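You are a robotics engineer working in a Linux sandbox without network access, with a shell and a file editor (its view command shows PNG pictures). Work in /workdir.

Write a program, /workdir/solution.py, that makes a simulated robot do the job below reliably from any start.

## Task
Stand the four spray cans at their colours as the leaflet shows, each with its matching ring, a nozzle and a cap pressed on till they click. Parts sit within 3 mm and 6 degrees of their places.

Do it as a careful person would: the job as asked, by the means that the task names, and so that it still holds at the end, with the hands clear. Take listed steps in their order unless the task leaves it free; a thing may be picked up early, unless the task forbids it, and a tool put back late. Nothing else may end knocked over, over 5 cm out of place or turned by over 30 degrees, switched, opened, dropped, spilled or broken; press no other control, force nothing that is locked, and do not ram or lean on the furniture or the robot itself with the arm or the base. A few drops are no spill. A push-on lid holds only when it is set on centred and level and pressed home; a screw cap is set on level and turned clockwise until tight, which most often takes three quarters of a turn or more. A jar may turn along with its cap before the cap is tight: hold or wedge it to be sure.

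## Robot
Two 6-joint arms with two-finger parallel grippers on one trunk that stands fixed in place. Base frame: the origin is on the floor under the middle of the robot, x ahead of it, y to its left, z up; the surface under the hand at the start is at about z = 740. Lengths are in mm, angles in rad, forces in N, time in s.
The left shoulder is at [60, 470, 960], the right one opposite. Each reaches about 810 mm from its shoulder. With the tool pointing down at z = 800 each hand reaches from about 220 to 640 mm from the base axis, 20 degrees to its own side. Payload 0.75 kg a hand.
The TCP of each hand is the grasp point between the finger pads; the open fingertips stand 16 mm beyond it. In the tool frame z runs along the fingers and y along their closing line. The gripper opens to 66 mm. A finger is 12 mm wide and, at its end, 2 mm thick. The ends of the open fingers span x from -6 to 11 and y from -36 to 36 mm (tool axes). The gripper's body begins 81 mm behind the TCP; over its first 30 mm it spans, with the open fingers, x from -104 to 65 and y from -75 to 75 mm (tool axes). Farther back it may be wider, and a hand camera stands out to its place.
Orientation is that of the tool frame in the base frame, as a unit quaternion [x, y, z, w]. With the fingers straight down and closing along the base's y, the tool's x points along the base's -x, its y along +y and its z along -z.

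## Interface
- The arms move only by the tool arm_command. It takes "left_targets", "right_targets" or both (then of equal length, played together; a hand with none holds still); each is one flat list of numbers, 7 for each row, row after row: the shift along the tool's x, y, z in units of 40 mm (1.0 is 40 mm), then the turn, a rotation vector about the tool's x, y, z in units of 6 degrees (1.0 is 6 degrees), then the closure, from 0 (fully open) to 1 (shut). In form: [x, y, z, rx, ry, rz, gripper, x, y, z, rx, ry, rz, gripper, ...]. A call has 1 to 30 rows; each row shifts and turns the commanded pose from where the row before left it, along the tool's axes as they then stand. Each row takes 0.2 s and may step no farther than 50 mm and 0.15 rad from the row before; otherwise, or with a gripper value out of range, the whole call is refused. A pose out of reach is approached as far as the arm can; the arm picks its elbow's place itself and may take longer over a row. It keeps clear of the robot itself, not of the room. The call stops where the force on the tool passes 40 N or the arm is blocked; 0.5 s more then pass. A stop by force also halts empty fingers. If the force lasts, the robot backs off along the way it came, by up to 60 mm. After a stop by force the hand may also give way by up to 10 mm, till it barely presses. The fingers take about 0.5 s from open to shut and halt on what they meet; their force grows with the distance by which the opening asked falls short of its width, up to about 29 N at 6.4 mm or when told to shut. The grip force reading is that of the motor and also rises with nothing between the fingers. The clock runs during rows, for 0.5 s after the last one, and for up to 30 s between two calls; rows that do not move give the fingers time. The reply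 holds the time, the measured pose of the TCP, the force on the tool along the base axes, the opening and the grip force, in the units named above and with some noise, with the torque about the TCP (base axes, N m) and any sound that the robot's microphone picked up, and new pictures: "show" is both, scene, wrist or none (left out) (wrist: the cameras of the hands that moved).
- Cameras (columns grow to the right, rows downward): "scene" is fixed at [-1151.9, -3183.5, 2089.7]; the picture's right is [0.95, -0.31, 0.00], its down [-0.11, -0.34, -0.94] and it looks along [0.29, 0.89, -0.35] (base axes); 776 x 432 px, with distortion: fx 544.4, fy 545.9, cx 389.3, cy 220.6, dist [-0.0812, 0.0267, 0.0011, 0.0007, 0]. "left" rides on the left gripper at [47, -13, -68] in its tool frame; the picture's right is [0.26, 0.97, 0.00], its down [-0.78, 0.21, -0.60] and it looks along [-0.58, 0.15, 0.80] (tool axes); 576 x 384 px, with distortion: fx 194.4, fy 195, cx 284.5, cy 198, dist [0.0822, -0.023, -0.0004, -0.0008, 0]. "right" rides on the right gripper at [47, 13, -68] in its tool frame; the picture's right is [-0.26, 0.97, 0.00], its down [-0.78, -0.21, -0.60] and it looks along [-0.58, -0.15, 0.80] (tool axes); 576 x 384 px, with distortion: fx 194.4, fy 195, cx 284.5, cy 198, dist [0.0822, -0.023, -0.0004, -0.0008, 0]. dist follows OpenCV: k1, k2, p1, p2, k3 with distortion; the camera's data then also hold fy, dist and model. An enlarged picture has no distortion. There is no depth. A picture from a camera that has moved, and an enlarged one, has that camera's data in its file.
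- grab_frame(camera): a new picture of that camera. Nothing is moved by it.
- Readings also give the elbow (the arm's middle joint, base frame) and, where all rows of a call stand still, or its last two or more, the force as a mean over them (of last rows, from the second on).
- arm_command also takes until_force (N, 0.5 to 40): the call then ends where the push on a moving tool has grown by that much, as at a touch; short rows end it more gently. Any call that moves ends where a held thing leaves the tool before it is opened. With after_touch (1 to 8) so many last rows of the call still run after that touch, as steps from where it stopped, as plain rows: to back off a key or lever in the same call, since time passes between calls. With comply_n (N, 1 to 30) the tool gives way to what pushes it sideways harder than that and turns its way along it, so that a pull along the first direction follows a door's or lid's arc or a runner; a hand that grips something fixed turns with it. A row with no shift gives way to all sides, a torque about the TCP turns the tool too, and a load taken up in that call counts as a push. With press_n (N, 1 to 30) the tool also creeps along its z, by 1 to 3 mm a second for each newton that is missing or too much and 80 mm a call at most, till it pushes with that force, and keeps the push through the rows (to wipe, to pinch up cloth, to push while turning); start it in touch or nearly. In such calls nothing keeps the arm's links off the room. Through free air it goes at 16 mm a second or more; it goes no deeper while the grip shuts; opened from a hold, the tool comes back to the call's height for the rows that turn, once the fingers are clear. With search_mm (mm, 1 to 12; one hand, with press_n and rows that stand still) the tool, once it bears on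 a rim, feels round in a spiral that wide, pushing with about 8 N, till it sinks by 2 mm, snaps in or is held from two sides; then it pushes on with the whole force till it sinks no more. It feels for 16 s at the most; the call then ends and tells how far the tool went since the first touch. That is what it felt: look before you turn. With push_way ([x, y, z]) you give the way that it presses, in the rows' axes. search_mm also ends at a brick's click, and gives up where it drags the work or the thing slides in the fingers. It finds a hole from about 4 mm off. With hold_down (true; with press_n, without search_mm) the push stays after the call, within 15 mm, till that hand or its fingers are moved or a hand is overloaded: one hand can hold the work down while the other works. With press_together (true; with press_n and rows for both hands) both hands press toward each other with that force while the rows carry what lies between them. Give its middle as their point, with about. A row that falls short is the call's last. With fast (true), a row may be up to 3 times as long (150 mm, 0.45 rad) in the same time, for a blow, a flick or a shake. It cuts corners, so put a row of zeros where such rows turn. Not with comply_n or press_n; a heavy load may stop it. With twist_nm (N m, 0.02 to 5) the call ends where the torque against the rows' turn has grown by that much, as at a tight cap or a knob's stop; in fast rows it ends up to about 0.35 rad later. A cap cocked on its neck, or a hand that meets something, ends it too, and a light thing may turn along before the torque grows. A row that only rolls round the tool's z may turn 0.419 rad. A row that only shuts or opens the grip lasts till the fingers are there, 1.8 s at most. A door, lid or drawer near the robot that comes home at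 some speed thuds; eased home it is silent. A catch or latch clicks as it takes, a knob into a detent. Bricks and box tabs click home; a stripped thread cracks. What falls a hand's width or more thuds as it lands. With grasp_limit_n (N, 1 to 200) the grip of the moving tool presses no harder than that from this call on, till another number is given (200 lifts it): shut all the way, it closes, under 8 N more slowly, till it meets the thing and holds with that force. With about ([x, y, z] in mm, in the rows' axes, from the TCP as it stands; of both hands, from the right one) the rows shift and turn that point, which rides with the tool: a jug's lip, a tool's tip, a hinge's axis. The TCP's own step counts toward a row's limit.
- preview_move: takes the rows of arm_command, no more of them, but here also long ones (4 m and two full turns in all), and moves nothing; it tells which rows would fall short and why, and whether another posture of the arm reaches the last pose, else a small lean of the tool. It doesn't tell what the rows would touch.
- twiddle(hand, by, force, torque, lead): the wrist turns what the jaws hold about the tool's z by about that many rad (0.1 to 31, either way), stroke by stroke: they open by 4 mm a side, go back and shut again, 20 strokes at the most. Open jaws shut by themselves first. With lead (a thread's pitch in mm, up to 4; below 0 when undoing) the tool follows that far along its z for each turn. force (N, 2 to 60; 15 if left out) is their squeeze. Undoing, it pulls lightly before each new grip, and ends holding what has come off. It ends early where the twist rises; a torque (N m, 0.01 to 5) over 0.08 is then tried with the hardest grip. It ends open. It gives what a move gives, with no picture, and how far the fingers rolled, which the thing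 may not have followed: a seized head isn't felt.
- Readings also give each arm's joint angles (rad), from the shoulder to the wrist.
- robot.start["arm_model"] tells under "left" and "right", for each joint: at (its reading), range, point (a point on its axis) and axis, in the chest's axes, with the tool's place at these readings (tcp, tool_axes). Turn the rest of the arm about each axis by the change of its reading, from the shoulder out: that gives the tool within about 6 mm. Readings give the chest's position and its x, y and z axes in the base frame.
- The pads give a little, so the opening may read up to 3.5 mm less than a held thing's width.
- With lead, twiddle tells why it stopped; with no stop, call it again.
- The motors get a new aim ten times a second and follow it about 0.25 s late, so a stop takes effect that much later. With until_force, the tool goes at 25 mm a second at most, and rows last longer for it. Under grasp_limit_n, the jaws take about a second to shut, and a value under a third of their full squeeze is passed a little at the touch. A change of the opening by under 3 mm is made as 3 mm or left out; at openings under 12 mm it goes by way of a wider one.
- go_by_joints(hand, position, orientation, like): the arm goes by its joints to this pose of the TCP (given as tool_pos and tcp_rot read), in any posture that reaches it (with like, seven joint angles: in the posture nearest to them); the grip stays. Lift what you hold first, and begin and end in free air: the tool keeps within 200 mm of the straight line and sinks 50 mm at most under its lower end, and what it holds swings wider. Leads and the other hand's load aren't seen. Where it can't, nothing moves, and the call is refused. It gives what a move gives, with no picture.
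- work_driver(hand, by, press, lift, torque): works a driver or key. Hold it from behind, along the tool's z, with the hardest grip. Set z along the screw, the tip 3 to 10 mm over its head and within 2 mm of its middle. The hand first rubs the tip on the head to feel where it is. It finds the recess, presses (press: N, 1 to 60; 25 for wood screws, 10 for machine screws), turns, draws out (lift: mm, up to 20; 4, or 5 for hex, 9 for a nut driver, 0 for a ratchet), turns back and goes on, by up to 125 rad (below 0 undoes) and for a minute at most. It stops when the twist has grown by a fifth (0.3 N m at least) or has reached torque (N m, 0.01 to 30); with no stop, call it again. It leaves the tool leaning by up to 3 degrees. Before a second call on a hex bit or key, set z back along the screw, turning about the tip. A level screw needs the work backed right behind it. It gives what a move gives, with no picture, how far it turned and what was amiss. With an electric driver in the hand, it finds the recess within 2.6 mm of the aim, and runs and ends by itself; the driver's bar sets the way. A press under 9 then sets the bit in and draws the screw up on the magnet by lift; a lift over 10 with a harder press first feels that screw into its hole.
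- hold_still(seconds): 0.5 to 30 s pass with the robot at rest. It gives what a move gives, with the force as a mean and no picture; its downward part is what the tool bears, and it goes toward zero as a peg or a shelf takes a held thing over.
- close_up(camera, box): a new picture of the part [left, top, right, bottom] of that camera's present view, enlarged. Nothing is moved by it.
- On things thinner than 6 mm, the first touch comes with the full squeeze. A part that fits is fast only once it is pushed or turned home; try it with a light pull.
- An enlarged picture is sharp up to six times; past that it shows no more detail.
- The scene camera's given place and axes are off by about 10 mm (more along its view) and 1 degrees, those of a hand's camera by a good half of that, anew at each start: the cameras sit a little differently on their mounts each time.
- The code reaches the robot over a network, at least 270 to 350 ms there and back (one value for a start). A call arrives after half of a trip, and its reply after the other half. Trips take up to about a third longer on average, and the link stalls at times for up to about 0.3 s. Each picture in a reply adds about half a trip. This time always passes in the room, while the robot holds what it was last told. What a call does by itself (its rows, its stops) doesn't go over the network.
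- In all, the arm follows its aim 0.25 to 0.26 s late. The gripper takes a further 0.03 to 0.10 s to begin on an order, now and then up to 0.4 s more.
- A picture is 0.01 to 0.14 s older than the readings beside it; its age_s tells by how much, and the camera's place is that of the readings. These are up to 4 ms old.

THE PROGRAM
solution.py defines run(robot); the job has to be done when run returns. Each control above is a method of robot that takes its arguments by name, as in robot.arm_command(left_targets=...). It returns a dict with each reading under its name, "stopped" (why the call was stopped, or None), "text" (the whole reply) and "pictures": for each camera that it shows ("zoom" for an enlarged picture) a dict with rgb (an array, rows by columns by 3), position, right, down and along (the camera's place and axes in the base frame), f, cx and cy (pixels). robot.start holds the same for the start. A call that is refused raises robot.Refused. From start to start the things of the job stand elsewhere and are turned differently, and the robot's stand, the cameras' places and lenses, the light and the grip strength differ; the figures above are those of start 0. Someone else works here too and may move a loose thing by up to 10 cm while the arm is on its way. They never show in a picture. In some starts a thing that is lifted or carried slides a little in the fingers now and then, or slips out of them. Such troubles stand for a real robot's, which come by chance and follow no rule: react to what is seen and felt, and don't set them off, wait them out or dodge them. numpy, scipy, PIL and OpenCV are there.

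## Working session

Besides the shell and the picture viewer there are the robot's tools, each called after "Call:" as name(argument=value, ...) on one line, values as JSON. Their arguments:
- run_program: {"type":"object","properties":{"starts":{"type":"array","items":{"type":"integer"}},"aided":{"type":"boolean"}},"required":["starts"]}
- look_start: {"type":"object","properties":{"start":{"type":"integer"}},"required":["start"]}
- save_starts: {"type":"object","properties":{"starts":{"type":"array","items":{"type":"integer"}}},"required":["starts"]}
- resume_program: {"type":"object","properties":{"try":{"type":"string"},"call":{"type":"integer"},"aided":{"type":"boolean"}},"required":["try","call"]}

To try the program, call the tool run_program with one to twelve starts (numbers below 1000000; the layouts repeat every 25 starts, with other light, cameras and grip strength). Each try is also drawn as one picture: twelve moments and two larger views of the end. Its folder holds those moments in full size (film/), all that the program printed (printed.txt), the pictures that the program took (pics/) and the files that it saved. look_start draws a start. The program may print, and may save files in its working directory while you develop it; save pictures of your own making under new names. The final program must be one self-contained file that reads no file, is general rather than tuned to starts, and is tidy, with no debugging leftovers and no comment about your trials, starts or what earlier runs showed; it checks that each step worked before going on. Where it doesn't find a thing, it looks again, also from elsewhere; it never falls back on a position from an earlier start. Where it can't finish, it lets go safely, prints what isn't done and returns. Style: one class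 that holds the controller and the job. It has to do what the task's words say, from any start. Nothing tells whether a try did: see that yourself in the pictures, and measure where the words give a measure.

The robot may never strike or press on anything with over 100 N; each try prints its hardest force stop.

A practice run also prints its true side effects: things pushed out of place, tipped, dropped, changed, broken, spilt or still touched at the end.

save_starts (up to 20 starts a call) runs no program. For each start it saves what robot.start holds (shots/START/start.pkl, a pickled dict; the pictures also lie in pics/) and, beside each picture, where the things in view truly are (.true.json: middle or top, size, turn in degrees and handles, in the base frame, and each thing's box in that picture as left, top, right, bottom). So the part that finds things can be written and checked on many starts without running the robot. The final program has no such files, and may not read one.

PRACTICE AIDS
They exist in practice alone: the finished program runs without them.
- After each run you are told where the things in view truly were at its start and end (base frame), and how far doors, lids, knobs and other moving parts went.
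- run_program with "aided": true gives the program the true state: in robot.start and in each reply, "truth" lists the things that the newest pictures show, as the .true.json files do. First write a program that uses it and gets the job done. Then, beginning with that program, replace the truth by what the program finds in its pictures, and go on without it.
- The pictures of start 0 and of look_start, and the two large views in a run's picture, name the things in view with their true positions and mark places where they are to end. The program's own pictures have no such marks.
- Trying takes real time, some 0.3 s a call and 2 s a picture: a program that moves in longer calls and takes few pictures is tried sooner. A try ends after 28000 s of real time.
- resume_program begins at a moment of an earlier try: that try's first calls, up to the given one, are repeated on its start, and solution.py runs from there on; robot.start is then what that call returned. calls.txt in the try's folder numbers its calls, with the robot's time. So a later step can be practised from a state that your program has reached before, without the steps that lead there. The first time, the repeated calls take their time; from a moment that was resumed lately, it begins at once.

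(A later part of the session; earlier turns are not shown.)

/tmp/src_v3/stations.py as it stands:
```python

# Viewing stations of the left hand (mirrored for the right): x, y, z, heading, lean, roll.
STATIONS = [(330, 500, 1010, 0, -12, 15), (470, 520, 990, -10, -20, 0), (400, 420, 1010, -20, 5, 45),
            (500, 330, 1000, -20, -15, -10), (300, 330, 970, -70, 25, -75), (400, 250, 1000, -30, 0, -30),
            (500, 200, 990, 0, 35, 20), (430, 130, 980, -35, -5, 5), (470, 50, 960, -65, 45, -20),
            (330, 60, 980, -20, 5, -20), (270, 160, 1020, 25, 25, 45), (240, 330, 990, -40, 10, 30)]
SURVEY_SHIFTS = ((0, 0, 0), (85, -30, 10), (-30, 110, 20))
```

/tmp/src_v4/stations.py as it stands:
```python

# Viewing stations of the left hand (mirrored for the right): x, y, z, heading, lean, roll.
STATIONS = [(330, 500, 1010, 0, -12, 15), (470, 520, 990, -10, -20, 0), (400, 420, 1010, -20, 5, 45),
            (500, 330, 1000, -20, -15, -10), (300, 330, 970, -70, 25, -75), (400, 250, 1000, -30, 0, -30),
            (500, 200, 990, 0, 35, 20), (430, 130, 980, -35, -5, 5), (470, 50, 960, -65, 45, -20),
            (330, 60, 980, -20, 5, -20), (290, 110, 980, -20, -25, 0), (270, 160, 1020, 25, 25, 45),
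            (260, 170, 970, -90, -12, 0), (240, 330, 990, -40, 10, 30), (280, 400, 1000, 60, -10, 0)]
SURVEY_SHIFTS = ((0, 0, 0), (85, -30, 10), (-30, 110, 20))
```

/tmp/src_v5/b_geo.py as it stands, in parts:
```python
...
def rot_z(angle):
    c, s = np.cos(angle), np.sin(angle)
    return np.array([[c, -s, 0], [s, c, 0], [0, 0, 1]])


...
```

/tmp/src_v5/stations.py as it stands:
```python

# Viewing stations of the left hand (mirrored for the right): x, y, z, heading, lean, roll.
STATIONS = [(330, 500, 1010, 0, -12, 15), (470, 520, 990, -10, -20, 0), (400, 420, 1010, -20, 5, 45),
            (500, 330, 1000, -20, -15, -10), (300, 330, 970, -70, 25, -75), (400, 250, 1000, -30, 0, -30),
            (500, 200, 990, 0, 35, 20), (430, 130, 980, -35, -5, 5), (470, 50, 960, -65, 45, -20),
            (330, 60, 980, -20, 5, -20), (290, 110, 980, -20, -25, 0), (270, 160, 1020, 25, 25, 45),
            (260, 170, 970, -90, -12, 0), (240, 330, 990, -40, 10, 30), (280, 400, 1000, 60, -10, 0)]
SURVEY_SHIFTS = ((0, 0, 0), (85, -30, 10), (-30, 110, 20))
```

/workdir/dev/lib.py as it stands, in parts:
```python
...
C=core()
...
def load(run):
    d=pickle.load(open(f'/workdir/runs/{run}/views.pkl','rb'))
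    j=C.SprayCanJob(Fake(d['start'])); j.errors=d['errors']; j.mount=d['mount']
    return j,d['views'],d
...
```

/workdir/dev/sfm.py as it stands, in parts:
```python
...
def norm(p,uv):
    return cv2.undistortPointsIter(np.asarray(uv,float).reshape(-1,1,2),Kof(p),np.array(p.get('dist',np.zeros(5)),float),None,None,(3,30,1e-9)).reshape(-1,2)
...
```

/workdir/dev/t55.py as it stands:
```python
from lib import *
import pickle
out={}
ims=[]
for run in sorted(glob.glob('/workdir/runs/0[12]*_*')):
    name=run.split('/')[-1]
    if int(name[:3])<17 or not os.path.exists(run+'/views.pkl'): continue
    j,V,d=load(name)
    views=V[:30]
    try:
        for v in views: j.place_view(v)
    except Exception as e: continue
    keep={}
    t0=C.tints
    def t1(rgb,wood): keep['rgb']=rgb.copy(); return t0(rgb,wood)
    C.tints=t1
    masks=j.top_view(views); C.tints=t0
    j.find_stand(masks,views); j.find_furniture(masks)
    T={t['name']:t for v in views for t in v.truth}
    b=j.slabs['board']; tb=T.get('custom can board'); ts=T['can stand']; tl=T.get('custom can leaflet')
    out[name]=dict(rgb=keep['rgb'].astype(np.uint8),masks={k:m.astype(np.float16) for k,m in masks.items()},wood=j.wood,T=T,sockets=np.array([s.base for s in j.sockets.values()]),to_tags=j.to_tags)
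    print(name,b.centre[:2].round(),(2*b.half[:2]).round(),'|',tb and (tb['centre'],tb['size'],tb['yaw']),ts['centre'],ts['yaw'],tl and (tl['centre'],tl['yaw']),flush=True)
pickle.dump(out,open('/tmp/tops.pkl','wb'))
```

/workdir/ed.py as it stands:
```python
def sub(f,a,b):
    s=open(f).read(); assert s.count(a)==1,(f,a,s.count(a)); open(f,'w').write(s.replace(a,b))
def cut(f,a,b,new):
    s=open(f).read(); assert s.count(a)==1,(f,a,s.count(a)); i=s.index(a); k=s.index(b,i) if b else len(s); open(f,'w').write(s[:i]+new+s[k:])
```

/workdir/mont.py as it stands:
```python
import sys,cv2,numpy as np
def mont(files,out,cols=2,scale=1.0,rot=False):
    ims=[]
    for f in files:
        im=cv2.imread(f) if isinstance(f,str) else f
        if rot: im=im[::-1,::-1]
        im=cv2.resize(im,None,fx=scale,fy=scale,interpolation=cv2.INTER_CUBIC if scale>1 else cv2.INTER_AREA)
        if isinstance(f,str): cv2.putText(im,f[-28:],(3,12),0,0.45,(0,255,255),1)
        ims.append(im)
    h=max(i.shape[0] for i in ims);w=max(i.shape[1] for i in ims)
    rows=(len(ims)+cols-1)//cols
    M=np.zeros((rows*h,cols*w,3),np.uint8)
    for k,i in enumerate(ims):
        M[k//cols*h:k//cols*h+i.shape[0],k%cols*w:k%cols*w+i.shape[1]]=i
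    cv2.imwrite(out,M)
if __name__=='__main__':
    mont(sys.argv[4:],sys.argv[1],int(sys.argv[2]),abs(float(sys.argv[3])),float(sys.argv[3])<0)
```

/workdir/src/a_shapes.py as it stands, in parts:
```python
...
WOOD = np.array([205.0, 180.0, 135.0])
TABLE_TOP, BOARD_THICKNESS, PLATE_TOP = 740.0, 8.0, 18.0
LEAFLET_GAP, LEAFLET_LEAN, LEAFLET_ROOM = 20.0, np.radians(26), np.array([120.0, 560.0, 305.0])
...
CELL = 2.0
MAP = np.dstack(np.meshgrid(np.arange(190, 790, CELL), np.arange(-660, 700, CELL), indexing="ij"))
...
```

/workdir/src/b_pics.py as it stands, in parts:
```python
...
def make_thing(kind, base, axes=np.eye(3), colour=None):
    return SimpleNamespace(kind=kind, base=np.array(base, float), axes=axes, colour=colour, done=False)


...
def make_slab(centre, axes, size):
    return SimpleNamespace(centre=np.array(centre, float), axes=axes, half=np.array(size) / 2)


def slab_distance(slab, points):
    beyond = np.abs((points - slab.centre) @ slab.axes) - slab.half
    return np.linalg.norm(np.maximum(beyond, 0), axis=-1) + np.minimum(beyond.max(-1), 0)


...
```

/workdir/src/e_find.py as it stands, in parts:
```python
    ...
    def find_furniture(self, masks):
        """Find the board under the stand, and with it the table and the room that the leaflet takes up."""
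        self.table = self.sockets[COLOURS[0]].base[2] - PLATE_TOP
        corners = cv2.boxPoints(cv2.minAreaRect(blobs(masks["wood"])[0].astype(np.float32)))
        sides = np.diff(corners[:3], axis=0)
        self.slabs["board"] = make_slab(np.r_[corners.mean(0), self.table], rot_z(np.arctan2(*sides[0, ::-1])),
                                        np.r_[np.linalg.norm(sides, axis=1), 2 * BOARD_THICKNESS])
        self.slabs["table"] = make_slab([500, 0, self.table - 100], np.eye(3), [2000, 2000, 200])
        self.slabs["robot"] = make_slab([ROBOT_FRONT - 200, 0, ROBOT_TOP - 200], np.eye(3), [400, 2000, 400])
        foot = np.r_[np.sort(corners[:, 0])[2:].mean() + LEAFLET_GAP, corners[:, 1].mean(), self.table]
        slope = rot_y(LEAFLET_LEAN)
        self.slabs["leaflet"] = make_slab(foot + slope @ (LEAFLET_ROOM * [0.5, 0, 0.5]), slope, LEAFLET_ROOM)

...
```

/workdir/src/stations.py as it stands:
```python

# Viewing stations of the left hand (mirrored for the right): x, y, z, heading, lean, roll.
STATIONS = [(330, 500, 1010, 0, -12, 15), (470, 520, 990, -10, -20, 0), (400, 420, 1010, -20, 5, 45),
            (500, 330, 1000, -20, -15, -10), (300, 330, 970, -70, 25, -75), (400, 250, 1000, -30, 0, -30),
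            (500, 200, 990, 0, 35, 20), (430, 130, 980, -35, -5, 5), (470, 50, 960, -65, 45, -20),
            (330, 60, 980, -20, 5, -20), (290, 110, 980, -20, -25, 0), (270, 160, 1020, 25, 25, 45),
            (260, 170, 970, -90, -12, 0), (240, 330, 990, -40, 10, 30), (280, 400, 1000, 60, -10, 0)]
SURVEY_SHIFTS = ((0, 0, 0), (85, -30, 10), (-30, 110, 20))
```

```bash
cd /workdir/dev; sed -i 's/    views=V\[:30\]/    views=V[:30]\n    if len(V)<30 or V[29].f>250: continue/' t55.py; python3 t55.py; df -h /workdir | tail -1
```

```text
018_start13 [426. -93.] [786. 321.] | None [497.0, -96.0, 764.0] -90.0 None
019_start14 [530.  56.] [788. 351.] | None [588.0, 57.0, 764.0] -89.0 None
019_start15 [372.  -3.] [330. 798.] | ([370.0, 0.0, 744.0], [780.0, 320.0, 8.0], -90.0) [440.0, 0.0, 764.0] -90.0 ([651.0, -44.0, 873.0], -88.0)
019_start16 [423.  -3.] [777. 335.] | None [489.0, -5.0, 764.0] -90.0 None
019_start6 [368.  41.] [318. 793.] | ([370.0, 50.0, 744.0], [780.0, 320.0, 8.0], -90.0) [440.0, 50.0, 764.0] -90.0 ([664.0, 70.0, 873.0], -89.0)
021_start14 [526.  59.] [794. 347.] | ([518.0, 56.0, 744.0], [780.0, 320.0, 8.0], -89.0) [588.0, 57.0, 764.0] -89.0 ([809.0, 22.0, 873.0], -91.0)
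021_start15 [369.  -3.] [326. 798.] | ([370.0, 0.0, 744.0], [780.0, 320.0, 8.0], -90.0) [440.0, 0.0, 764.0] -90.0 ([651.0, -44.0, 873.0], -88.0)
021_start3 [528. -48.] [784. 344.] | ([517.0, -48.0, 744.0], [780.0, 320.0, 8.0], -89.0) [587.0, -47.0, 764.0] -89.0 ([817.0, -53.0, 873.0], -90.0)
021_start6 [371.  39.] [325. 790.] | ([370.0, 50.0, 744.0], [780.0, 320.0, 8.0], -90.0) [440.0, 50.0, 764.0] -90.0 ([664.0, 70.0, 873.0], -89.0)
022_start17 [477. -57.] [337. 792.] | ([470.0, -50.0, 744.0], [780.0, 320.0, 8.0], -90.0) [540.0, -50.0, 764.0] -90.0 ([763.0, -43.0, 873.0], -92.0)
022_start9 [425. -48.] [330. 780.] | ([420.0, -50.0, 744.0], [780.0, 320.0, 8.0], -90.0) [490.0, -50.0, 764.0] -90.0 ([705.0, -79.0, 873.0], -89.0)
023_start15 [371.  -3.] [798. 330.] | ([370.0, 0.0, 744.0], [780.0, 320.0, 8.0], -90.0) [440.0, 0.0, 764.0] -90.0 ([651.0, -44.0, 873.0], -88.0)
023_start21 [379. -45.] [778. 338.] | None [440.0, -50.0, 764.0] -90.0 None
023_start4 [367.  95.] [316. 792.] | None [443.0, 100.0, 764.0] -91.0 None
023_start6 [371.  40.] [324. 792.] | ([370.0, 50.0, 744.0], [780.0, 320.0, 8.0], -90.0) [440.0, 50.0, 764.0] -90.0 ([664.0, 70.0, 873.0], -89.0)
024_start15 [369.  -3.] [326. 799.] | ([370.0, 0.0, 744.0], [780.0, 320.0, 8.0], -90.0) [440.0, 0.0, 764.0] -90.0 ([651.0, -44.0, 873.0], -88.0)
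024_start21 [381. -46.] [780. 344.] | None [440.0, -50.0, 764.0] -90.0 None
024_start4 [367.  96.] [316. 790.] | None [443.0, 100.0, 764.0] -91.0 None
025_start16 [423.  -2.] [779. 335.] | None [489.0, -5.0, 764.0] -90.0 None
025_start18 [414. -36.] [320. 808.] | ([420.0, -50.0, 744.0], [780.0, 320.0, 8.0], -90.0) [490.0, -50.0, 764.0] -90.0 ([707.0, -133.0, 873.0], -90.0)
025_start19 [418.  55.] [330. 796.] | ([420.0, 50.0, 744.0], [780.0, 320.0, 8.0], -90.0) [490.0, 50.0, 764.0] -90.0 ([707.0, 75.0, 873.0], -91.0)
025_start2 [418.  53.] [787. 334.] | None [523.0, 49.0, 764.0] 95.0 None
025_start20 [428.  -5.] [337. 779.] | None [493.0, -6.0, 764.0] -90.0 None
025_start7 [517.  44.] [789. 319.] | ([529.0, 39.0, 744.0], [780.0, 320.0, 8.0], -90.0) [599.0, 39.0, 764.0] -90.0 ([815.0, 106.0, 873.0], -88.0)
026_start2 [414.  52.] [789. 326.] | None [523.0, 49.0, 764.0] 95.0 None
026_start22 [422.  61.] [320. 786.] | ([427.0, 57.0, 744.0], [780.0, 320.0, 8.0], -90.0) [497.0, 57.0, 764.0] -90.0 ([712.0, 16.0, 873.0], -90.0)
026_start23 [419. -42.] [781. 323.] | ([418.0, -43.0, 744.0], [780.0, 320.0, 8.0], -89.0) [488.0, -42.0, 764.0] -89.0 ([703.0, -62.0, 873.0], -89.0)
026_start24 [420. 107.] [794. 321.] | None [490.0, 100.0, 764.0] -90.0 None
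027_start25 [480. -54.] [789. 325.] | ([480.0, -53.0, 744.0], [780.0, 320.0, 8.0], -89.0) [550.0, -52.0, 764.0] -89.0 ([760.0, -24.0, 873.0], -90.0)
027_start26 [440.  49.] [348. 784.] | ([420.0, 50.0, 744.0], [780.0, 320.0, 8.0], -90.0) [490.0, 50.0, 764.0] -90.0 ([698.0, 47.0, 873.0], -92.0)
027_start27 [412.  49.] [795. 322.] | ([419.0, 58.0, 744.0], [780.0, 320.0, 8.0], -88.0) [523.0, 49.0, 764.0] 95.0 ([707.0, 50.0, 873.0], -90.0)
027_start28 [389.  27.] [ 572. 1406.] | ([517.0, -48.0, 744.0], [780.0, 320.0, 8.0], -89.0) [587.0, -47.0, 764.0] -89.0 ([817.0, -53.0, 873.0], -90.0)
027_start29 [373.  96.] [330. 793.] | ([373.0, 100.0, 744.0], [780.0, 320.0, 8.0], -91.0) [443.0, 100.0, 764.0] -91.0 ([656.0, 85.0, 873.0], -91.0)
027_start30 [473. -33.] [327. 795.] | ([471.0, -46.0, 744.0], [780.0, 320.0, 8.0], -92.0) [541.0, -49.0, 764.0] -92.0 ([758.0, -44.0, 873.0], -89.0)
027_start52 [423.  54.] [789. 341.] | None [523.0, 49.0, 764.0] 95.0 None
/dev/vda        252G   16G   66G  20% /
```

```bash
cd /workdir/dev; cat > t56.py <<'E'
from lib import *
D=pickle.load(open('/tmp/tops.pkl','rb'))
names=['027_start28','021_start3','019_start14','025_start18','027_start26','027_start30','025_start7','026_start2','023_start21','022_start17','023_start4','025_start16']
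ims=[]
for n in names:
    d=D[n]; rgb=d['rgb'][::-1,::-1,::-1]; w=(d['masks']['wood'][::-1,::-1]*255).astype(np.uint8)
    ims+= [np.ascontiguousarray(rgb),np.dstack([w]*3)]
mont(ims,'/tmp/m.png',4,0.62)
E
python3 t56.py
```

```text
(no output)
```

View /tmp/m.png

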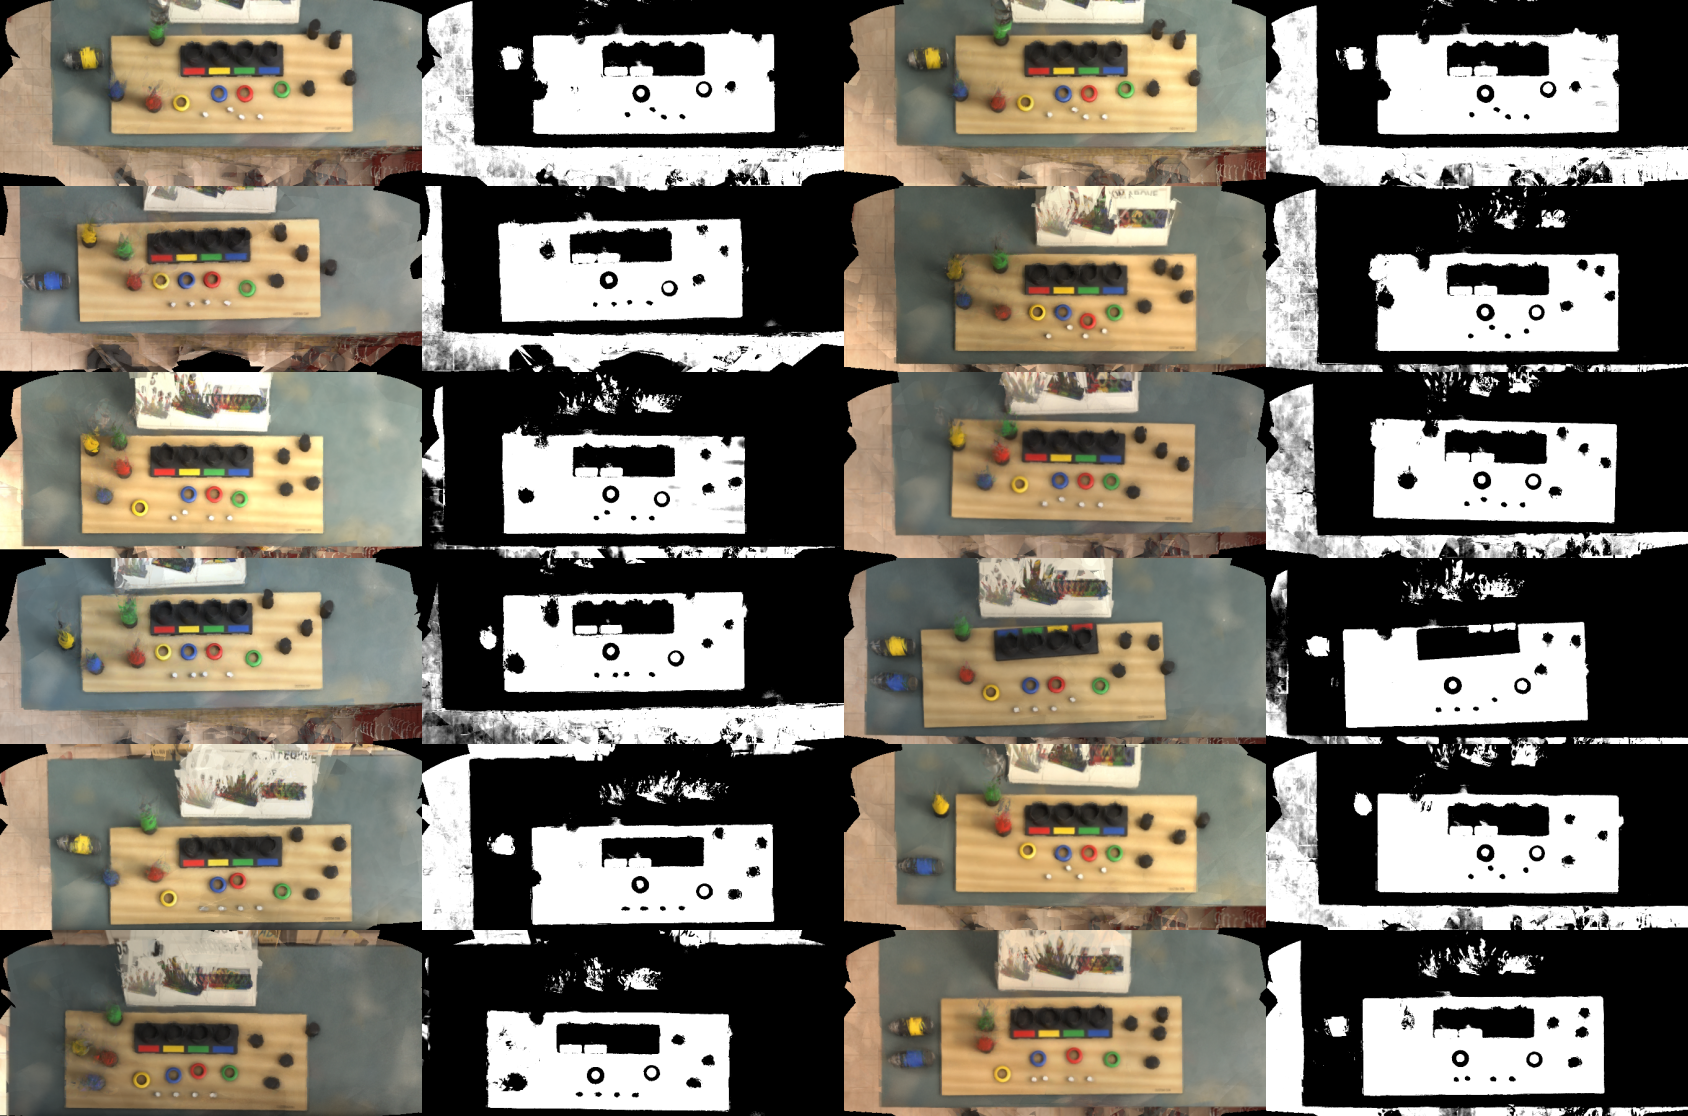

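```bash
cd /workdir; python3 - <<'E'
from ed import *
f='src/e_find.py'
cut(f,'''        corners = cv2.boxPoints''','''        self.slabs["table"]''','''        plate, options = self.slabs["plate"], []
        near = np.linalg.norm(MAP - plate.centre[:2], axis=2) < BOARD_SIZE[0] / 2
        around = np.dstack([*np.mgrid[-130:131, -220:221] * CELL, np.zeros((261, 441))])
        for angle in np.radians(range(-15, 16)):
            board = make_slab([0, 0, 0], plate.axes @ rot_z(angle), [*BOARD_SIZE, 100])
            outside = slab_distance(board, around)
            rim = -np.sign(outside) * (np.abs(outside) < 10)
            match = near * cv2.filter2D(masks["wood"].astype(np.float32), -1, rim, borderType=cv2.BORDER_CONSTANT)
            options.append((match.max(), MAP[np.unravel_index(match.argmax(), match.shape)], board.axes))
        _, centre, axes = max(options, key=lambda option: option[0])
        self.slabs["board"] = make_slab([*centre, self.table], axes, [*BOARD_SIZE, 2 * BOARD_THICKNESS])
''')
sub(f,'''        foot = np.r_[np.sort(corners[:, 0])[2:].mean() + LEAFLET_GAP, corners[:, 1].mean(), self.table]
''','''        foot = np.r_[centre + [BOARD_SIZE[0] / 2 + LEAFLET_GAP, 0], self.table]
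''')
sub('src/a_shapes.py','TABLE_TOP, BOARD_THICKNESS, PLATE_TOP = 740.0, 8.0, 18.0','TABLE_TOP, BOARD_SIZE, BOARD_THICKNESS, PLATE_TOP = 740.0, (320, 780), 8.0, 18.0')
E
sed -n '/def find_furniture/,/def endwise/p' src/e_find.py
cd dev; cat > t57.py <<'E'
from lib import *
import time
D=pickle.load(open('/tmp/tops.pkl','rb'))
j,V,d=load('027_start28')
for n,d in D.items():
    S=d['sockets']; j.sockets={c:C.make_thing('socket',s) for c,s in zip(C.COLOURS,S)}
    a=d['to_tags']; j.slabs['plate']=C.make_slab(S.mean(0)+12*a-10*C.UP,C.rot_z(np.arctan2(a[1],a[0])),[96,330,20])
    t=time.time(); j.find_furniture(d['masks']); b=j.slabs['board']
    tb=d['T'].get('custom can board'); ts=d['T']['can stand']; tl=d['T'].get('custom can leaflet')
    print(n,b.centre[:2],round(np.degrees(np.arctan(b.axes[1,0]/b.axes[0,0])),1),'rel plate',(b.centre-j.slabs['plate'].centre)[:2].round(),'true',tb and (np.array(tb['centre'])-ts['centre'])[:2],tb and tb['yaw']+90,'leaflet-board',tl and (np.array(tl['centre'])-tb['centre'])[:2],round(time.time()-t,1))
E
python3 t57.py
```

```text
    def find_furniture(self, masks):
        """Find the board under the stand, and with it the table and the room that the leaflet takes up."""
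        self.table = self.sockets[COLOURS[0]].base[2] - PLATE_TOP
        plate, options = self.slabs["plate"], []
        near = np.linalg.norm(MAP - plate.centre[:2], axis=2) < BOARD_SIZE[0] / 2
        around = np.dstack([*np.mgrid[-130:131, -220:221] * CELL, np.zeros((261, 441))])
        for angle in np.radians(range(-15, 16)):
            board = make_slab([0, 0, 0], plate.axes @ rot_z(angle), [*BOARD_SIZE, 100])
            outside = slab_distance(board, around)
            rim = -np.sign(outside) * (np.abs(outside) < 10)
            match = near * cv2.filter2D(masks["wood"].astype(np.float32), -1, rim, borderType=cv2.BORDER_CONSTANT)
            options.append((match.max(), MAP[np.unravel_index(match.argmax(), match.shape)], board.axes))
        _, centre, axes = max(options, key=lambda option: option[0])
        self.slabs["board"] = make_slab([*centre, self.table], axes, [*BOARD_SIZE, 2 * BOARD_THICKNESS])
        self.slabs["table"] = make_slab([500, 0, self.table - 100], np.eye(3), [2000, 2000, 200])
        self.slabs["robot"] = make_slab([ROBOT_FRONT - 200, 0, ROBOT_TOP - 200], np.eye(3), [400, 2000, 400])
        foot = np.r_[centre + [BOARD_SIZE[0] / 2 + LEAFLET_GAP, 0], self.table]
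        slope = rot_y(LEAFLET_LEAN)
        self.slabs["leaflet"] = make_slab(foot + slope @ (LEAFLET_ROOM * [0.5, 0, 0.5]), slope, LEAFLET_ROOM)

    def endwise_fits(self, thing, views, ways, others=(), grain=1.0):
018_start13 [426. -94.] 0.0 rel plate [-69.   3.] true None None leaflet-board None 0.8
019_start14 [516.  58.] 1.2 rel plate [-73.  -0.] true None None leaflet-board None 0.9
019_start15 [366.  -2.] -0.3 rel plate [-68.   0.] true [-70.   0.] 0.0 leaflet-board [281. -44.] 0.9
019_start16 [416.  -2.] 0.4 rel plate [-71.   0.] true None None leaflet-board None 0.8
019_start6 [364.  46.] -0.2 rel plate [-73.   1.] true [-70.   0.] 0.0 leaflet-board [294.  20.] 0.9
021_start14 [514.  56.] 1.1 rel plate [-74.  -2.] true [-70.  -1.] 1.0 leaflet-board [291. -34.] 0.9
021_start15 [366.  -2.] -0.2 rel plate [-68.   0.] true [-70.   0.] 0.0 leaflet-board [281. -44.] 0.9
021_start3 [518. -48.] 0.4 rel plate [-72.   2.] true [-70.  -1.] 1.0 leaflet-board [300.  -5.] 0.9
021_start6 [368.  46.] -0.3 rel plate [-69.   2.] true [-70.   0.] 0.0 leaflet-board [294.  20.] 1.0
022_start17 [468. -50.] -0.2 rel plate [-73.   1.] true [-70.   0.] 0.0 leaflet-board [293.   7.] 0.9
022_start9 [420. -48.] 0.4 rel plate [-71.   2.] true [-70.   0.] 0.0 leaflet-board [285. -29.] 0.9
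023_start15 [366.  -2.] -0.2 rel plate [-68.  -0.] true [-70.   0.] 0.0 leaflet-board [281. -44.] 0.7
023_start21 [368. -46.] 0.6 rel plate [-71.  -1.] true None None leaflet-board None 0.7
023_start4 [368.  98.] -0.6 rel plate [-70.  -0.] true None None leaflet-board None 0.7
023_start6 [368.  46.] -0.3 rel plate [-69.   1.] true [-70.   0.] 0.0 leaflet-board [294.  20.] 0.7
024_start15 [366.  -2.] -0.2 rel plate [-69.  -0.] true [-70.   0.] 0.0 leaflet-board [281. -44.] 0.7
024_start21 [368. -44.] 0.6 rel plate [-70.   1.] true None None leaflet-board None 0.7
024_start4 [368.  98.] -0.7 rel plate [-70.  -0.] true None None leaflet-board None 0.7
025_start16 [416.  -2.] 0.5 rel plate [-71.   0.] true None None leaflet-board None 0.7
025_start18 [414. -48.] -0.1 rel plate [-71.   2.] true [-70.   0.] 0.0 leaflet-board [287. -83.] 0.7
025_start19 [414.  48.] -0.2 rel plate [-69.   0.] true [-70.   0.] 0.0 leaflet-board [287.  25.] 0.7
025_start2 [412.  56.] 2.3 rel plate [-106.    9.] true None None leaflet-board None 0.7
025_start20 [420.  -6.] -0.4 rel plate [-71.   0.] true None None leaflet-board None 0.7
025_start7 [516.  48.] 0.8 rel plate [-75.  -1.] true [-70.   0.] 0.0 leaflet-board [286.  67.] 0.7
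026_start2 [412.  56.] 1.4 rel plate [-107.    9.] true None None leaflet-board None 0.7
026_start22 [420.  60.] 0.6 rel plate [-72.  -1.] true [-70.   0.] 0.0 leaflet-board [285. -41.] 0.7
026_start23 [418. -42.] 0.4 rel plate [-70.   2.] true [-70.  -1.] 1.0 leaflet-board [285. -19.] 0.7
026_start24 [420. 102.] 0.8 rel plate [-70.  -3.] true None None leaflet-board None 0.8
027_start25 [478. -52.] 1.0 rel plate [-73.  -1.] true [-70.  -1.] 1.0 leaflet-board [280.  29.] 0.8
027_start26 [426.  48.] -0.0 rel plate [-71.   0.] true [-70.   0.] 0.0 leaflet-board [278.  -3.] 0.9
027_start27 [412.  54.] 2.2 rel plate [-106.    7.] true [-104.    9.] 2.0 leaflet-board [288.  -8.] 0.8
027_start28 [518. -48.] 0.4 rel plate [-73.   1.] true [-70.  -1.] 1.0 leaflet-board [300.  -5.] 0.8
027_start29 [368.  98.] -0.7 rel plate [-69.  -1.] true [-70.   0.] -1.0 leaflet-board [283. -15.] 0.8
027_start30 [470. -40.] -1.3 rel plate [-71.   2.] true [-70.   3.] -2.0 leaflet-board [287.   2.] 0.8
027_start52 [414.  56.] 1.6 rel plate [-106.    8.] true None None leaflet-board None 0.8
```

```bash
cd /workdir; grep -n -E "PLAN nozzle|locate nozzle|outlet|shown|pick |delivered|held nozzle|truth white" runs/027_start31/log.txt | cut -c1-150 | sed -n '1,200p' | tail -75
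```

```text
208:[391 t759] PLAN nozzle green 15.37 right 9 5 350 0 [257.67  13.68 747.93] [ 280.   -100.    745.48] [0. 0. 1.] False 
209:[395 t770] locate nozzle 0.89 [ 0.69  2.43 -2.03] [0. 0. 1.] v65
210:[395 t770] outlet 0.0 0 0 
213:[403 t786] pick held 
214:[409 t796] held nozzle 0.82 0.67 [ 1.61  0.44 -0.85] [ 0. -0.  1.] v66
218:[416 t809] delivered True 
219:   truth white nozzle [280.0, -94.0, 755.0] tilt 0 yaw -144.0
220:[416 t809] PLAN nozzle green 8.41 left 9 32 150 0 [ 280.   -100.    745.48] [450.23   3.84 881.27] [0. 0. 1.] True 
221:[420 t819] locate nozzle 0.7 [-0.48 -0.47  2.38] [0. 0. 1.] v67
222:[420 t819] outlet 0.23 8 40 
225:[425 t831] pick held 
226:[436 t854] held nozzle 0.83 0.74 [-0.33  1.63 -0.28] [0. 0. 1.] v68
227:[436 t854] outlet 0.27 0 40 
237:[448 t874] delivered True 
238:   truth white nozzle [450.0, 9.0, 890.0] tilt 1 yaw -92.0
239:[448 t874] PLAN nozzle blue 14.08 left 9 15 50 0 [257.77 -45.42 748.39] [300.     0.   745.48] [0. 0. 1.] False 
240:[453 t888] locate nozzle 0.71 [ 0.24 -1.48  0.05] [0. 0. 1.] v70
241:[453 t888] outlet 0.01 0 1 
244:[459 t901] pick held 
245:[463 t907] held nozzle 0.76 0.7 [-0.31  1.6  -0.38] [-0.    0.03  1.  ] v71
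249:[470 t921] delivered True 
250:   truth white nozzle [301.0, 3.0, 755.0] tilt 0 yaw -24.0
251:[470 t921] PLAN nozzle blue 6.82 right 9 15 210 0 [300.     0.   745.48] [449.97 -75.26 881.81] [0. 0. 1.] True 
252:[474 t927] locate nozzle 0.86 [1.48 0.05 0.45] [0. 0. 1.] v72
253:[474 t927] outlet 0.26 16 37 
256:[478 t937] pick held 
257:[490 t961] held nozzle 0.79 0.71 [2.18 0.62 0.48] [ 0.03 -0.    1.  ] v73
258:[490 t961] outlet 0.29 356 39 
269:[503 t983] delivered True 
270:   truth white nozzle [450.0, -70.0, 890.0] tilt 0 yaw -89.0
271:[503 t983] PLAN nozzle yellow 6.73 left 9 15 160 0 [272.69  96.72 747.9 ] [451.04  83.34 881.07] [0. 0. 1.] True 
272:[508 t992] locate nozzle 0.74 [-0.04 -1.48  0.13] [0. 0. 1.] v75
273:[508 t992] outlet 0.22 45 35 
274:[508 t992] pick turned 
275:[508 t992] PLAN nozzle yellow 6.3 left 9 15 160 0 [272.65  95.24 748.04] [451.04  83.34 881.07] [0. 0. 1.] True 
276:[511 t996] locate nozzle 0.7 [ 0.62  0.79 -0.3 ] [0. 0. 1.] v76
277:[511 t996] outlet 0.26 0 36 
280:[517 t1008] pick held 
281:[531 t1038] held nozzle 0.76 0.7 [ 0.6   1.72 -0.59] [-0.02  0.    1.  ] v77
282:[531 t1038] outlet 0.28 357 37 
292:[543 t1058] delivered True 
293:   truth white nozzle [451.0, 89.0, 890.0] tilt 1 yaw -91.0
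294:[543 t1058] PLAN nozzle red 10.7 left 9 5 0 0 [257.66 133.58 747.77] [450.5  164.25 881.18] [0. 0. 1.] True 
295:[548 t1072] locate nozzle 0.84 [ 0.18 -1.05 -0.13] [0. 0. 1.] v79
296:[548 t1072] outlet 0.0 0 1 
299:[555 t1087] pick held 
300:[561 t1097] held nozzle 0.79 0.72 [-0.1   1.77 -0.78] [-0.01  0.02  1.  ] v80
301:[564 t1102] shown 0.51 [-1.9   2.85 -1.43] v81
302:[564 t1102] outlet 0.29 10 40 
303:[569 t1114] delivered False 
304:   truth white nozzle [324.0, 174.0, 774.0] tilt 1 yaw -91.0
305:   truth white nozzle [451.0, 89.0, 890.0] tilt 1 yaw -91.0
306:[573 t1119] held nozzle 0.71 0.64 [ 0.11  0.   -0.08] [0. 0. 1.] v82
310:[641 t1208] outlet 0.04 160 38 
317:[641 t1208] PLAN nozzle red 11.26 left 9 5 0 0 [259.37 133.99 746.72] [450.86 164.2  881.  ] [0. 0. 1.] True 
318:[645 t1243] locate nozzle 0.88 [-0.45 -1.72  0.9 ] [0. 0. 1.] v113
319:[645 t1243] outlet 0.0 0 0 
322:[650 t1253] pick held 
323:[656 t1264] held nozzle 0.79 0.72 [ 0.71  1.7  -0.85] [-0.01  0.02  1.  ] v114
324:[659 t1268] shown 0.49 [-2.14  2.54 -1.1 ] v115
325:[659 t1268] outlet 0.28 12 42 
326:[664 t1281] delivered False 
327:   truth white nozzle [325.0, 174.0, 776.0] tilt 1 yaw -90.0
328:   truth white nozzle [451.0, 89.0, 890.0] tilt 0 yaw -91.0
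337:[738 t1380] outlet 0.03 163 34 
344:[738 t1380] PLAN nozzle red 11.0 left 9 5 0 0 [258.15 132.49 747.27] [450.82 163.85 881.16] [0. 0. 1.] True 
345:[742 t1416] locate nozzle 0.86 [-0.32 -1.7   0.49] [0. 0. 1.] v146
346:[742 t1416] outlet 0.0 0 0 
349:[747 t1427] pick held 
350:[753 t1437] held nozzle 0.79 0.74 [ 1.36  1.73 -0.77] [-0.   -0.01  1.  ] v147
351:[756 t1441] shown 0.48 [-1.39  3.5  -2.29] v148
352:[756 t1441] outlet 0.29 14 42 
353:[761 t1454] delivered False 
354:   truth white nozzle [326.0, 173.0, 775.0] tilt 1 yaw -91.0
355:   truth white nozzle [451.0, 89.0, 890.0] tilt 0 yaw -91.0
```

```bash
cd /workdir; free -m; dmesg 2>/dev/null | tail -5; cat /sys/fs/cgroup/memory.max /sys/fs/cgroup/memory.events 2>/dev/null; ls -la --time-style=full-iso runs/027_*/log.txt runs/027_*/views.pkl runs/027_*/film.png | awk '{print $5,$7,$9}'
```

```text
               total        used        free      shared  buff/cache   available
Mem:            3984         365        2049          13        1810        3619
Swap:              0           0           0
1401317 00:00:00.000000000 runs/027_start25/film.png
28835 03:59:39.155354329 runs/027_start25/log.txt
139982328 03:59:40.547354380 runs/027_start25/views.pkl
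1402321 00:00:00.000000000 runs/027_start26/film.png
31957 04:02:55.231552065 runs/027_start26/log.txt
181019287 04:02:57.023361561 runs/027_start26/views.pkl
1519931 00:00:00.000000000 runs/027_start27/film.png
28589 04:01:22.951358123 runs/027_start27/log.txt
147757703 04:01:25.139358203 runs/027_start27/views.pkl
1459932 00:00:00.000000000 runs/027_start28/film.png
30825 04:29:35.259419975 runs/027_start28/log.txt
381904937 04:29:47.439420421 runs/027_start28/views.pkl
1465496 00:00:00.000000000 runs/027_start29/film.png
40540 04:12:44.207383022 runs/027_start29/log.txt
352003897 04:12:45.715383077 runs/027_start29/views.pkl
1369411 00:00:00.000000000 runs/027_start30/film.png
30415 04:03:07.799580525 runs/027_start30/log.txt
113328031 04:03:09.422526009 runs/027_start30/views.pkl
1470231 00:00:00.000000000 runs/027_start31/film.png
23694 03:58:00.845085641 runs/027_start31/log.txt
1576390 00:00:00.000000000 runs/027_start52/film.png
27714 04:01:16.531357888 runs/027_start52/log.txt
111129512 04:01:18.559357962 runs/027_start52/views.pkl
```

```bash
cd /workdir; grep -n -E "PLAN nozzle|locate nozzle|outlet|shown|pick [tgm]|delivered|held nozzle" runs/027_start29/log.txt | cut -c1-130 | awk -F: '$1>250' | head -120
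```

```text
251:[439 t834] PLAN nozzle blue 7.73 right 9 25 210 0 [320.    40.   742.14] [449.44 -21.21 878.57] [0. 0. 1.] True 
252:[444 t842] locate nozzle 0.07 [15.17 -5.17  4.12] [-0.93  0.37  0.  ] v73
253:[444 t842] pick gone 
259:[508 t924] outlet 0.01 167 17 
260:[508 t924] outlet 0.0 100 8 
261:[508 t924] outlet 0.0 167 15 
262:[508 t924] outlet 0.03 207 39 
269:[508 t924] PLAN nozzle blue 15.13 left 9 5 350 0 [262.24 -12.34 744.16] [320.    40.   742.14] [0. 0. 1.] False 
270:[512 t960] locate nozzle 0.71 [ 0.09 -0.39  1.73] [0. 0. 1.] v104
271:[512 t960] outlet 0.0 0 0 
275:[523 t980] held nozzle 0.73 0.68 [-0.5   1.69 -0.  ] [0.02 0.02 1.  ] v105
279:[530 t994] delivered True 
281:[530 t994] PLAN nozzle blue 7.8 right 9 25 210 0 [320.    40.   742.14] [449.17 -21.4  877.96] [0. 0. 1.] True 
282:[534 t1001] locate nozzle 0.82 [-0.39  1.16  1.76] [0. 0. 1.] v106
283:[534 t1001] outlet 0.26 4 38 
287:[550 t1036] held nozzle 0.77 0.7 [-3.45 -0.66 -1.71] [-0.01 -0.    1.  ] v107
288:[550 t1036] outlet 0.27 358 39 
301:[567 t1065] delivered True 
303:[567 t1065] PLAN nozzle green 7.11 left 9 15 160 0 [256.93  70.69 744.78] [450.01  58.43 877.82] [0. 0. 1.] True 
304:[572 t1073] locate nozzle 0.79 [ 0.08 -1.24  1.21] [0. 0. 1.] v109
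305:[572 t1073] outlet 0.0 0 0 
306:[572 t1073] pick turned 
307:[572 t1073] PLAN nozzle green 14.16 left 9 5 20 0 [257.01  69.45 745.99] [300.     0.   742.14] [0. 0. 1.] False 
308:[575 t1081] locate nozzle 0.75 [ 0.37  0.32 -0.46] [0. 0. 1.] v110
309:[575 t1081] outlet 0.0 0 0 
313:[583 t1095] held nozzle 0.7 0.64 [-0.21  1.61 -0.23] [0.02 0.02 1.  ] v111
317:[590 t1109] delivered True 
319:[590 t1109] PLAN nozzle green 7.37 left 9 15 150 0 [300.     0.   742.14] [450.01  58.43 877.82] [0. 0. 1.] True 
320:[595 t1117] locate nozzle 0.76 [-0.08  0.66  2.65] [0. 0. 1.] v112
321:[595 t1117] outlet 0.25 8 38 
325:[613 t1154] held nozzle 0.61 0.53 [-0.04  1.54 -1.04] [-0.  0.  1.] v113
326:[613 t1154] outlet 0.26 3 38 
337:[627 t1178] delivered True 
339:[627 t1178] PLAN nozzle yellow 5.82 left 9 5 200 0 [257.57 131.15 744.07] [451.56 138.81 878.09] [0. 0. 1.] True 
340:[632 t1188] locate nozzle 0.72 [ 0.64 -1.43  1.37] [0. 0. 1.] v115
341:[632 t1188] outlet 0.0 0 0 
342:[632 t1188] pick turned 
343:[632 t1188] PLAN nozzle yellow 10.81 left 9 5 170 0 [258.21 129.72 745.44] [451.56 138.81 878.09] [0. 0. 1.] True 
344:[637 t1201] locate nozzle 0.81 [-1.68  1.97 -0.34] [0. 0. 1.] v116
345:[637 t1201] outlet 0.23 323 38 
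346:[637 t1201] pick turned 
347:[637 t1201] PLAN nozzle yellow 10.82 left 9 5 10 0 [256.54 131.69 745.1 ] [451.56 138.81 878.09] [0. 0. 1.] True 
348:[642 t1214] locate nozzle 0.79 [ 1.53 -1.73  0.23] [0. 0. 1.] v117
349:[642 t1214] outlet 0.0 0 0 
353:[654 t1237] held nozzle 0.69 0.64 [ 0.11  1.64 -0.01] [-0.    0.02  1.  ] v118
354:[657 t1242] shown 0.46 [-1.8  -0.11  0.84] v119
355:[657 t1242] outlet 0.28 0 37 
356:[668 t1264] held nozzle 0.68 0.64 [0.06 0.09 0.07] [-0.  0.  1.] v120
367:[680 t1284] delivered True 
369:[680 t1284] PLAN nozzle red 5.79 left 9 5 200 0 [258.39 191.   744.17] [452.86 218.73 878.17] [0. 0. 1.] True 
370:[685 t1293] locate nozzle 0.72 [ 0.63 -1.25  1.12] [0. 0. 1.] v122
371:[685 t1293] outlet 0.0 0 0 
372:[685 t1293] pick turned 
373:[685 t1293] PLAN nozzle red 11.62 left 9 15 10 0 [259.03 189.75 745.29] [452.86 218.73 878.17] [0. 0. 1.] True 
374:[690 t1304] locate nozzle 0.66 [0.44 0.39 0.11] [0. 0. 1.] v123
375:[690 t1304] outlet 0.0 0 0 
379:[699 t1322] held nozzle 0.75 0.7 [-0.47  1.61  0.26] [-0.    0.02  1.  ] v124
380:[702 t1326] shown 0.5 [-2.08 -0.17  1.6 ] v125
381:[702 t1326] outlet 0.28 76 18 
382:[703 t1328] delivered False 
385:[708 t1337] held nozzle 0.72 0.66 [0.1  0.02 0.01] [ 0. -0.  1.] v126
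389:[776 t1425] outlet 0.0 167 15 
396:[776 t1425] PLAN nozzle red 5.85 left 9 5 200 0 [258.07 191.92 744.01] [452.45 219.11 878.07] [0. 0. 1.] True 
397:[780 t1460] locate nozzle 0.74 [ 0.36 -1.21  1.58] [0. 0. 1.] v157
398:[780 t1460] outlet 0.0 0 0 
399:[780 t1460] pick turned 
400:[780 t1460] PLAN nozzle red 11.28 left 9 15 10 0 [258.43 190.71 745.59] [452.45 219.11 878.07] [0. 0. 1.] True 
401:[783 t1468] locate nozzle 0.71 [0.77 0.65 0.28] [0. 0. 1.] v158
402:[783 t1468] outlet 0.0 0 0 
406:[794 t1490] held nozzle 0.73 0.68 [-0.52  1.55  1.97] [0.01 0.01 1.  ] v159
407:[797 t1494] shown 0.52 [-1.75  0.6   1.  ] v160
408:[797 t1494] outlet 0.27 330 19 
409:[798 t1496] delivered False 
412:[803 t1505] held nozzle 0.72 0.65 [-0.02 -0.03  0.2 ] [ 0. -0.  1.] v161
416:[871 t1593] outlet 0.01 191 21 
423:[871 t1593] PLAN nozzle red 5.92 left 9 5 200 0 [258.67 193.   743.85] [452.46 218.94 877.98] [0. 0. 1.] True 
424:[875 t1629] locate nozzle 0.73 [ 0.5  -0.97  1.88] [0. 0. 1.] v192
425:[875 t1629] outlet 0.0 0 0 
426:[875 t1629] pick turned 
427:[875 t1629] PLAN nozzle red 11.13 left 9 15 10 0 [259.17 192.03 745.72] [452.46 218.94 877.98] [0. 0. 1.] True 
428:[878 t1636] locate nozzle 0.72 [0.54 0.37 0.1 ] [0. 0. 1.] v193
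429:[878 t1636] outlet 0.0 0 0 
433:[888 t1656] held nozzle 0.72 0.67 [-0.47  1.49  1.83] [0.01 0.02 1.  ] v194
434:[891 t1660] shown 0.53 [-1.82 -0.1   1.29] v195
435:[891 t1660] outlet 0.27 343 20 
436:[892 t1663] delivered False 
439:[897 t1672] held nozzle 0.71 0.66 [0.02 0.07 0.05] [0.01 0.   1.  ] v196
443:[965 t1760] outlet 0.02 167 12 
450:[965 t1760] PLAN nozzle red 5.87 left 9 5 200 0 [258.93 195.1  743.98] [452.3  218.95 877.82] [0. 0. 1.] True 
451:[969 t1795] locate nozzle 0.73 [ 0.49 -1.14  1.76] [0. 0. 1.] v227
452:[969 t1795] outlet 0.0 0 0 
453:[969 t1795] pick turned 
454:[969 t1795] PLAN nozzle red 11.12 left 9 15 10 0 [259.42 193.96 745.74] [452.3  218.95 877.82] [0. 0. 1.] True 
455:[972 t1802] locate nozzle 0.72 [0.47 0.54 0.18] [0. 0. 1.] v228
456:[972 t1802] outlet 0.0 0 0 
460:[985 t1828] held nozzle 0.74 0.66 [-0.43  1.44 -0.81] [0.02 0.03 1.  ] v229
461:[988 t1832] shown 0.5 [-1.56  0.76  0.85] v230
462:[988 t1832] outlet 0.27 334 26 
463:[989 t1834] delivered False 
466:[994 t1844] held nozzle 0.74 0.69 [-0.02 -0.06  0.18] [ 0.01 -0.    1.  ] v231
470:[1062 t1931] outlet 0.01 189 7 
479:[1126 t2040] outlet 0.02 167 20 
486:[1126 t2040] PLAN nozzle red 5.8 left 9 5 200 0 [259.2  195.77 744.16] [452.32 219.05 877.99] [0. 0. 1.] True 
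487:[1130 t2074] locate nozzle 0.74 [ 0.56 -1.14  1.33] [0. 0. 1.] v292
488:[1130 t2074] outlet 0.0 0 0 
489:[1130 t2074] pick turned 
490:[1130 t2074] PLAN nozzle red 10.82 left 9 5 180 0 [259.76 194.63 745.49] [452.32 219.05 877.99] [0. 0. 1.] True 
491:[1135 t2087] locate nozzle 0.81 [-1.38  2.1  -0.32] [0. 0. 1.] v293
492:[1135 t2087] outlet 0.24 332 39 
493:[1135 t2087] pick turned 
494:[1135 t2087] PLAN nozzle red 10.5 left 9 5 0 0 [258.38 196.73 745.17] [452.32 219.05 877.99] [0. 0. 1.] True 
495:[1140 t2100] locate nozzle 0.74 [ 0.93 -2.18  0.27] [0. 0. 1.] v294
496:[1140 t2100] outlet 0.0 0 0 
500:[1151 t2121] held nozzle 0.67 0.6 [0.7  1.64 0.73] [0.   0.02 1.  ] v295
501:[1154 t2125] shown 0.48 [-2.31 -1.04  1.48] v296
502:[1154 t2125] outlet 0.28 1 38 
503:[1165 t2148] held nozzle 0.62 0.55 [-0.09  0.14  0.45] [0. 0. 1.] v297
513:[1178 t2169] delivered True 
532:[1210 t2234] delivered True 
553:[1243 t2305] delivered True 
```

```bash
cd /workdir; f(){ awk -v a=$2 -v b=$3 'NR>=a&&NR<=b' runs/$1/log.txt | cut -c1-150; }; grep -n -E "delivered False|thud|gone" runs/027_start2[679]/log.txt runs/027_start25/log.txt | cut -c1-100; echo; f 027_start29 236 254
```

```text
runs/027_start26/log.txt:106:[222 t423] delivered False 
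runs/027_start26/log.txt:267:[532 t1019] delivered False 
runs/027_start27/log.txt:275:   ! 532 arm_command ['heard: thud']
runs/027_start27/log.txt:297:[568 t1176] pick gone 
runs/027_start29/log.txt:126:[255 t481] delivered False 
runs/027_start29/log.txt:171:[318 t598] delivered False 
runs/027_start29/log.txt:253:[444 t842] pick gone 
runs/027_start29/log.txt:382:[703 t1328] delivered False 
runs/027_start29/log.txt:409:[798 t1496] delivered False 
runs/027_start29/log.txt:436:[892 t1663] delivered False 
runs/027_start29/log.txt:463:[989 t1834] delivered False 
runs/027_start25/log.txt:136:[265 t515] pick gone 

[420 t794] locate nozzle 0.83 [ 0.26 -0.46  0.22] [0. 0. 1.] v70
[420 t794] outlet 0.0 0 0 
[420 t794] pick turned 
[420 t794] PLAN nozzle blue 14.52 left 9 5 30 0 [256.73  10.52 745.11] [320.    40.   742.14] [0. 0. 1.] False 
[424 t805] locate nozzle 0.67 [-0.29 -0.89  0.69] [0. 0. 1.] v71
[424 t805] outlet 0.0 0 0 
[426 t810] at part [-0.51  0.61 -0.44] 
[427 t812] gripped 13.7 
[428 t814] pick held 
[432 t821] held nozzle 0.68 0.63 [0.33 1.68 1.58] [0.   0.02 1.  ] v72
  lower 434 t825.1 l [ 1.19 -1.88  1.77] [-0.21 -0.11 -0.07] F [-0.7, -0.1, -1.2] w 13.7 25.3
  lower 435 t827.0 l [ 1.59 -2.48  1.96] [-0.39 -0.25 -0.06] F [-3.0, 5.0, 0.7] w 13.7 25.4
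  lower 436 t828.8 l [ 1.81 -2.76  1.46] [-0.49 -0.31 -0.05] F [0.4, -0.2, 4.8] w 13.7 25.8
[439 t834] delivered True 
   truth white nozzle [325.0, 38.0, 755.0] tilt 0 yaw -39.0
[439 t834] PLAN nozzle blue 7.73 right 9 25 210 0 [320.    40.   742.14] [449.44 -21.21 878.57] [0. 0. 1.] True 
[444 t842] locate nozzle 0.07 [15.17 -5.17  4.12] [-0.93  0.37  0.  ] v73
[444 t842] pick gone 
[508 t924] stand [0.44, 0.02, 0.44] 
```

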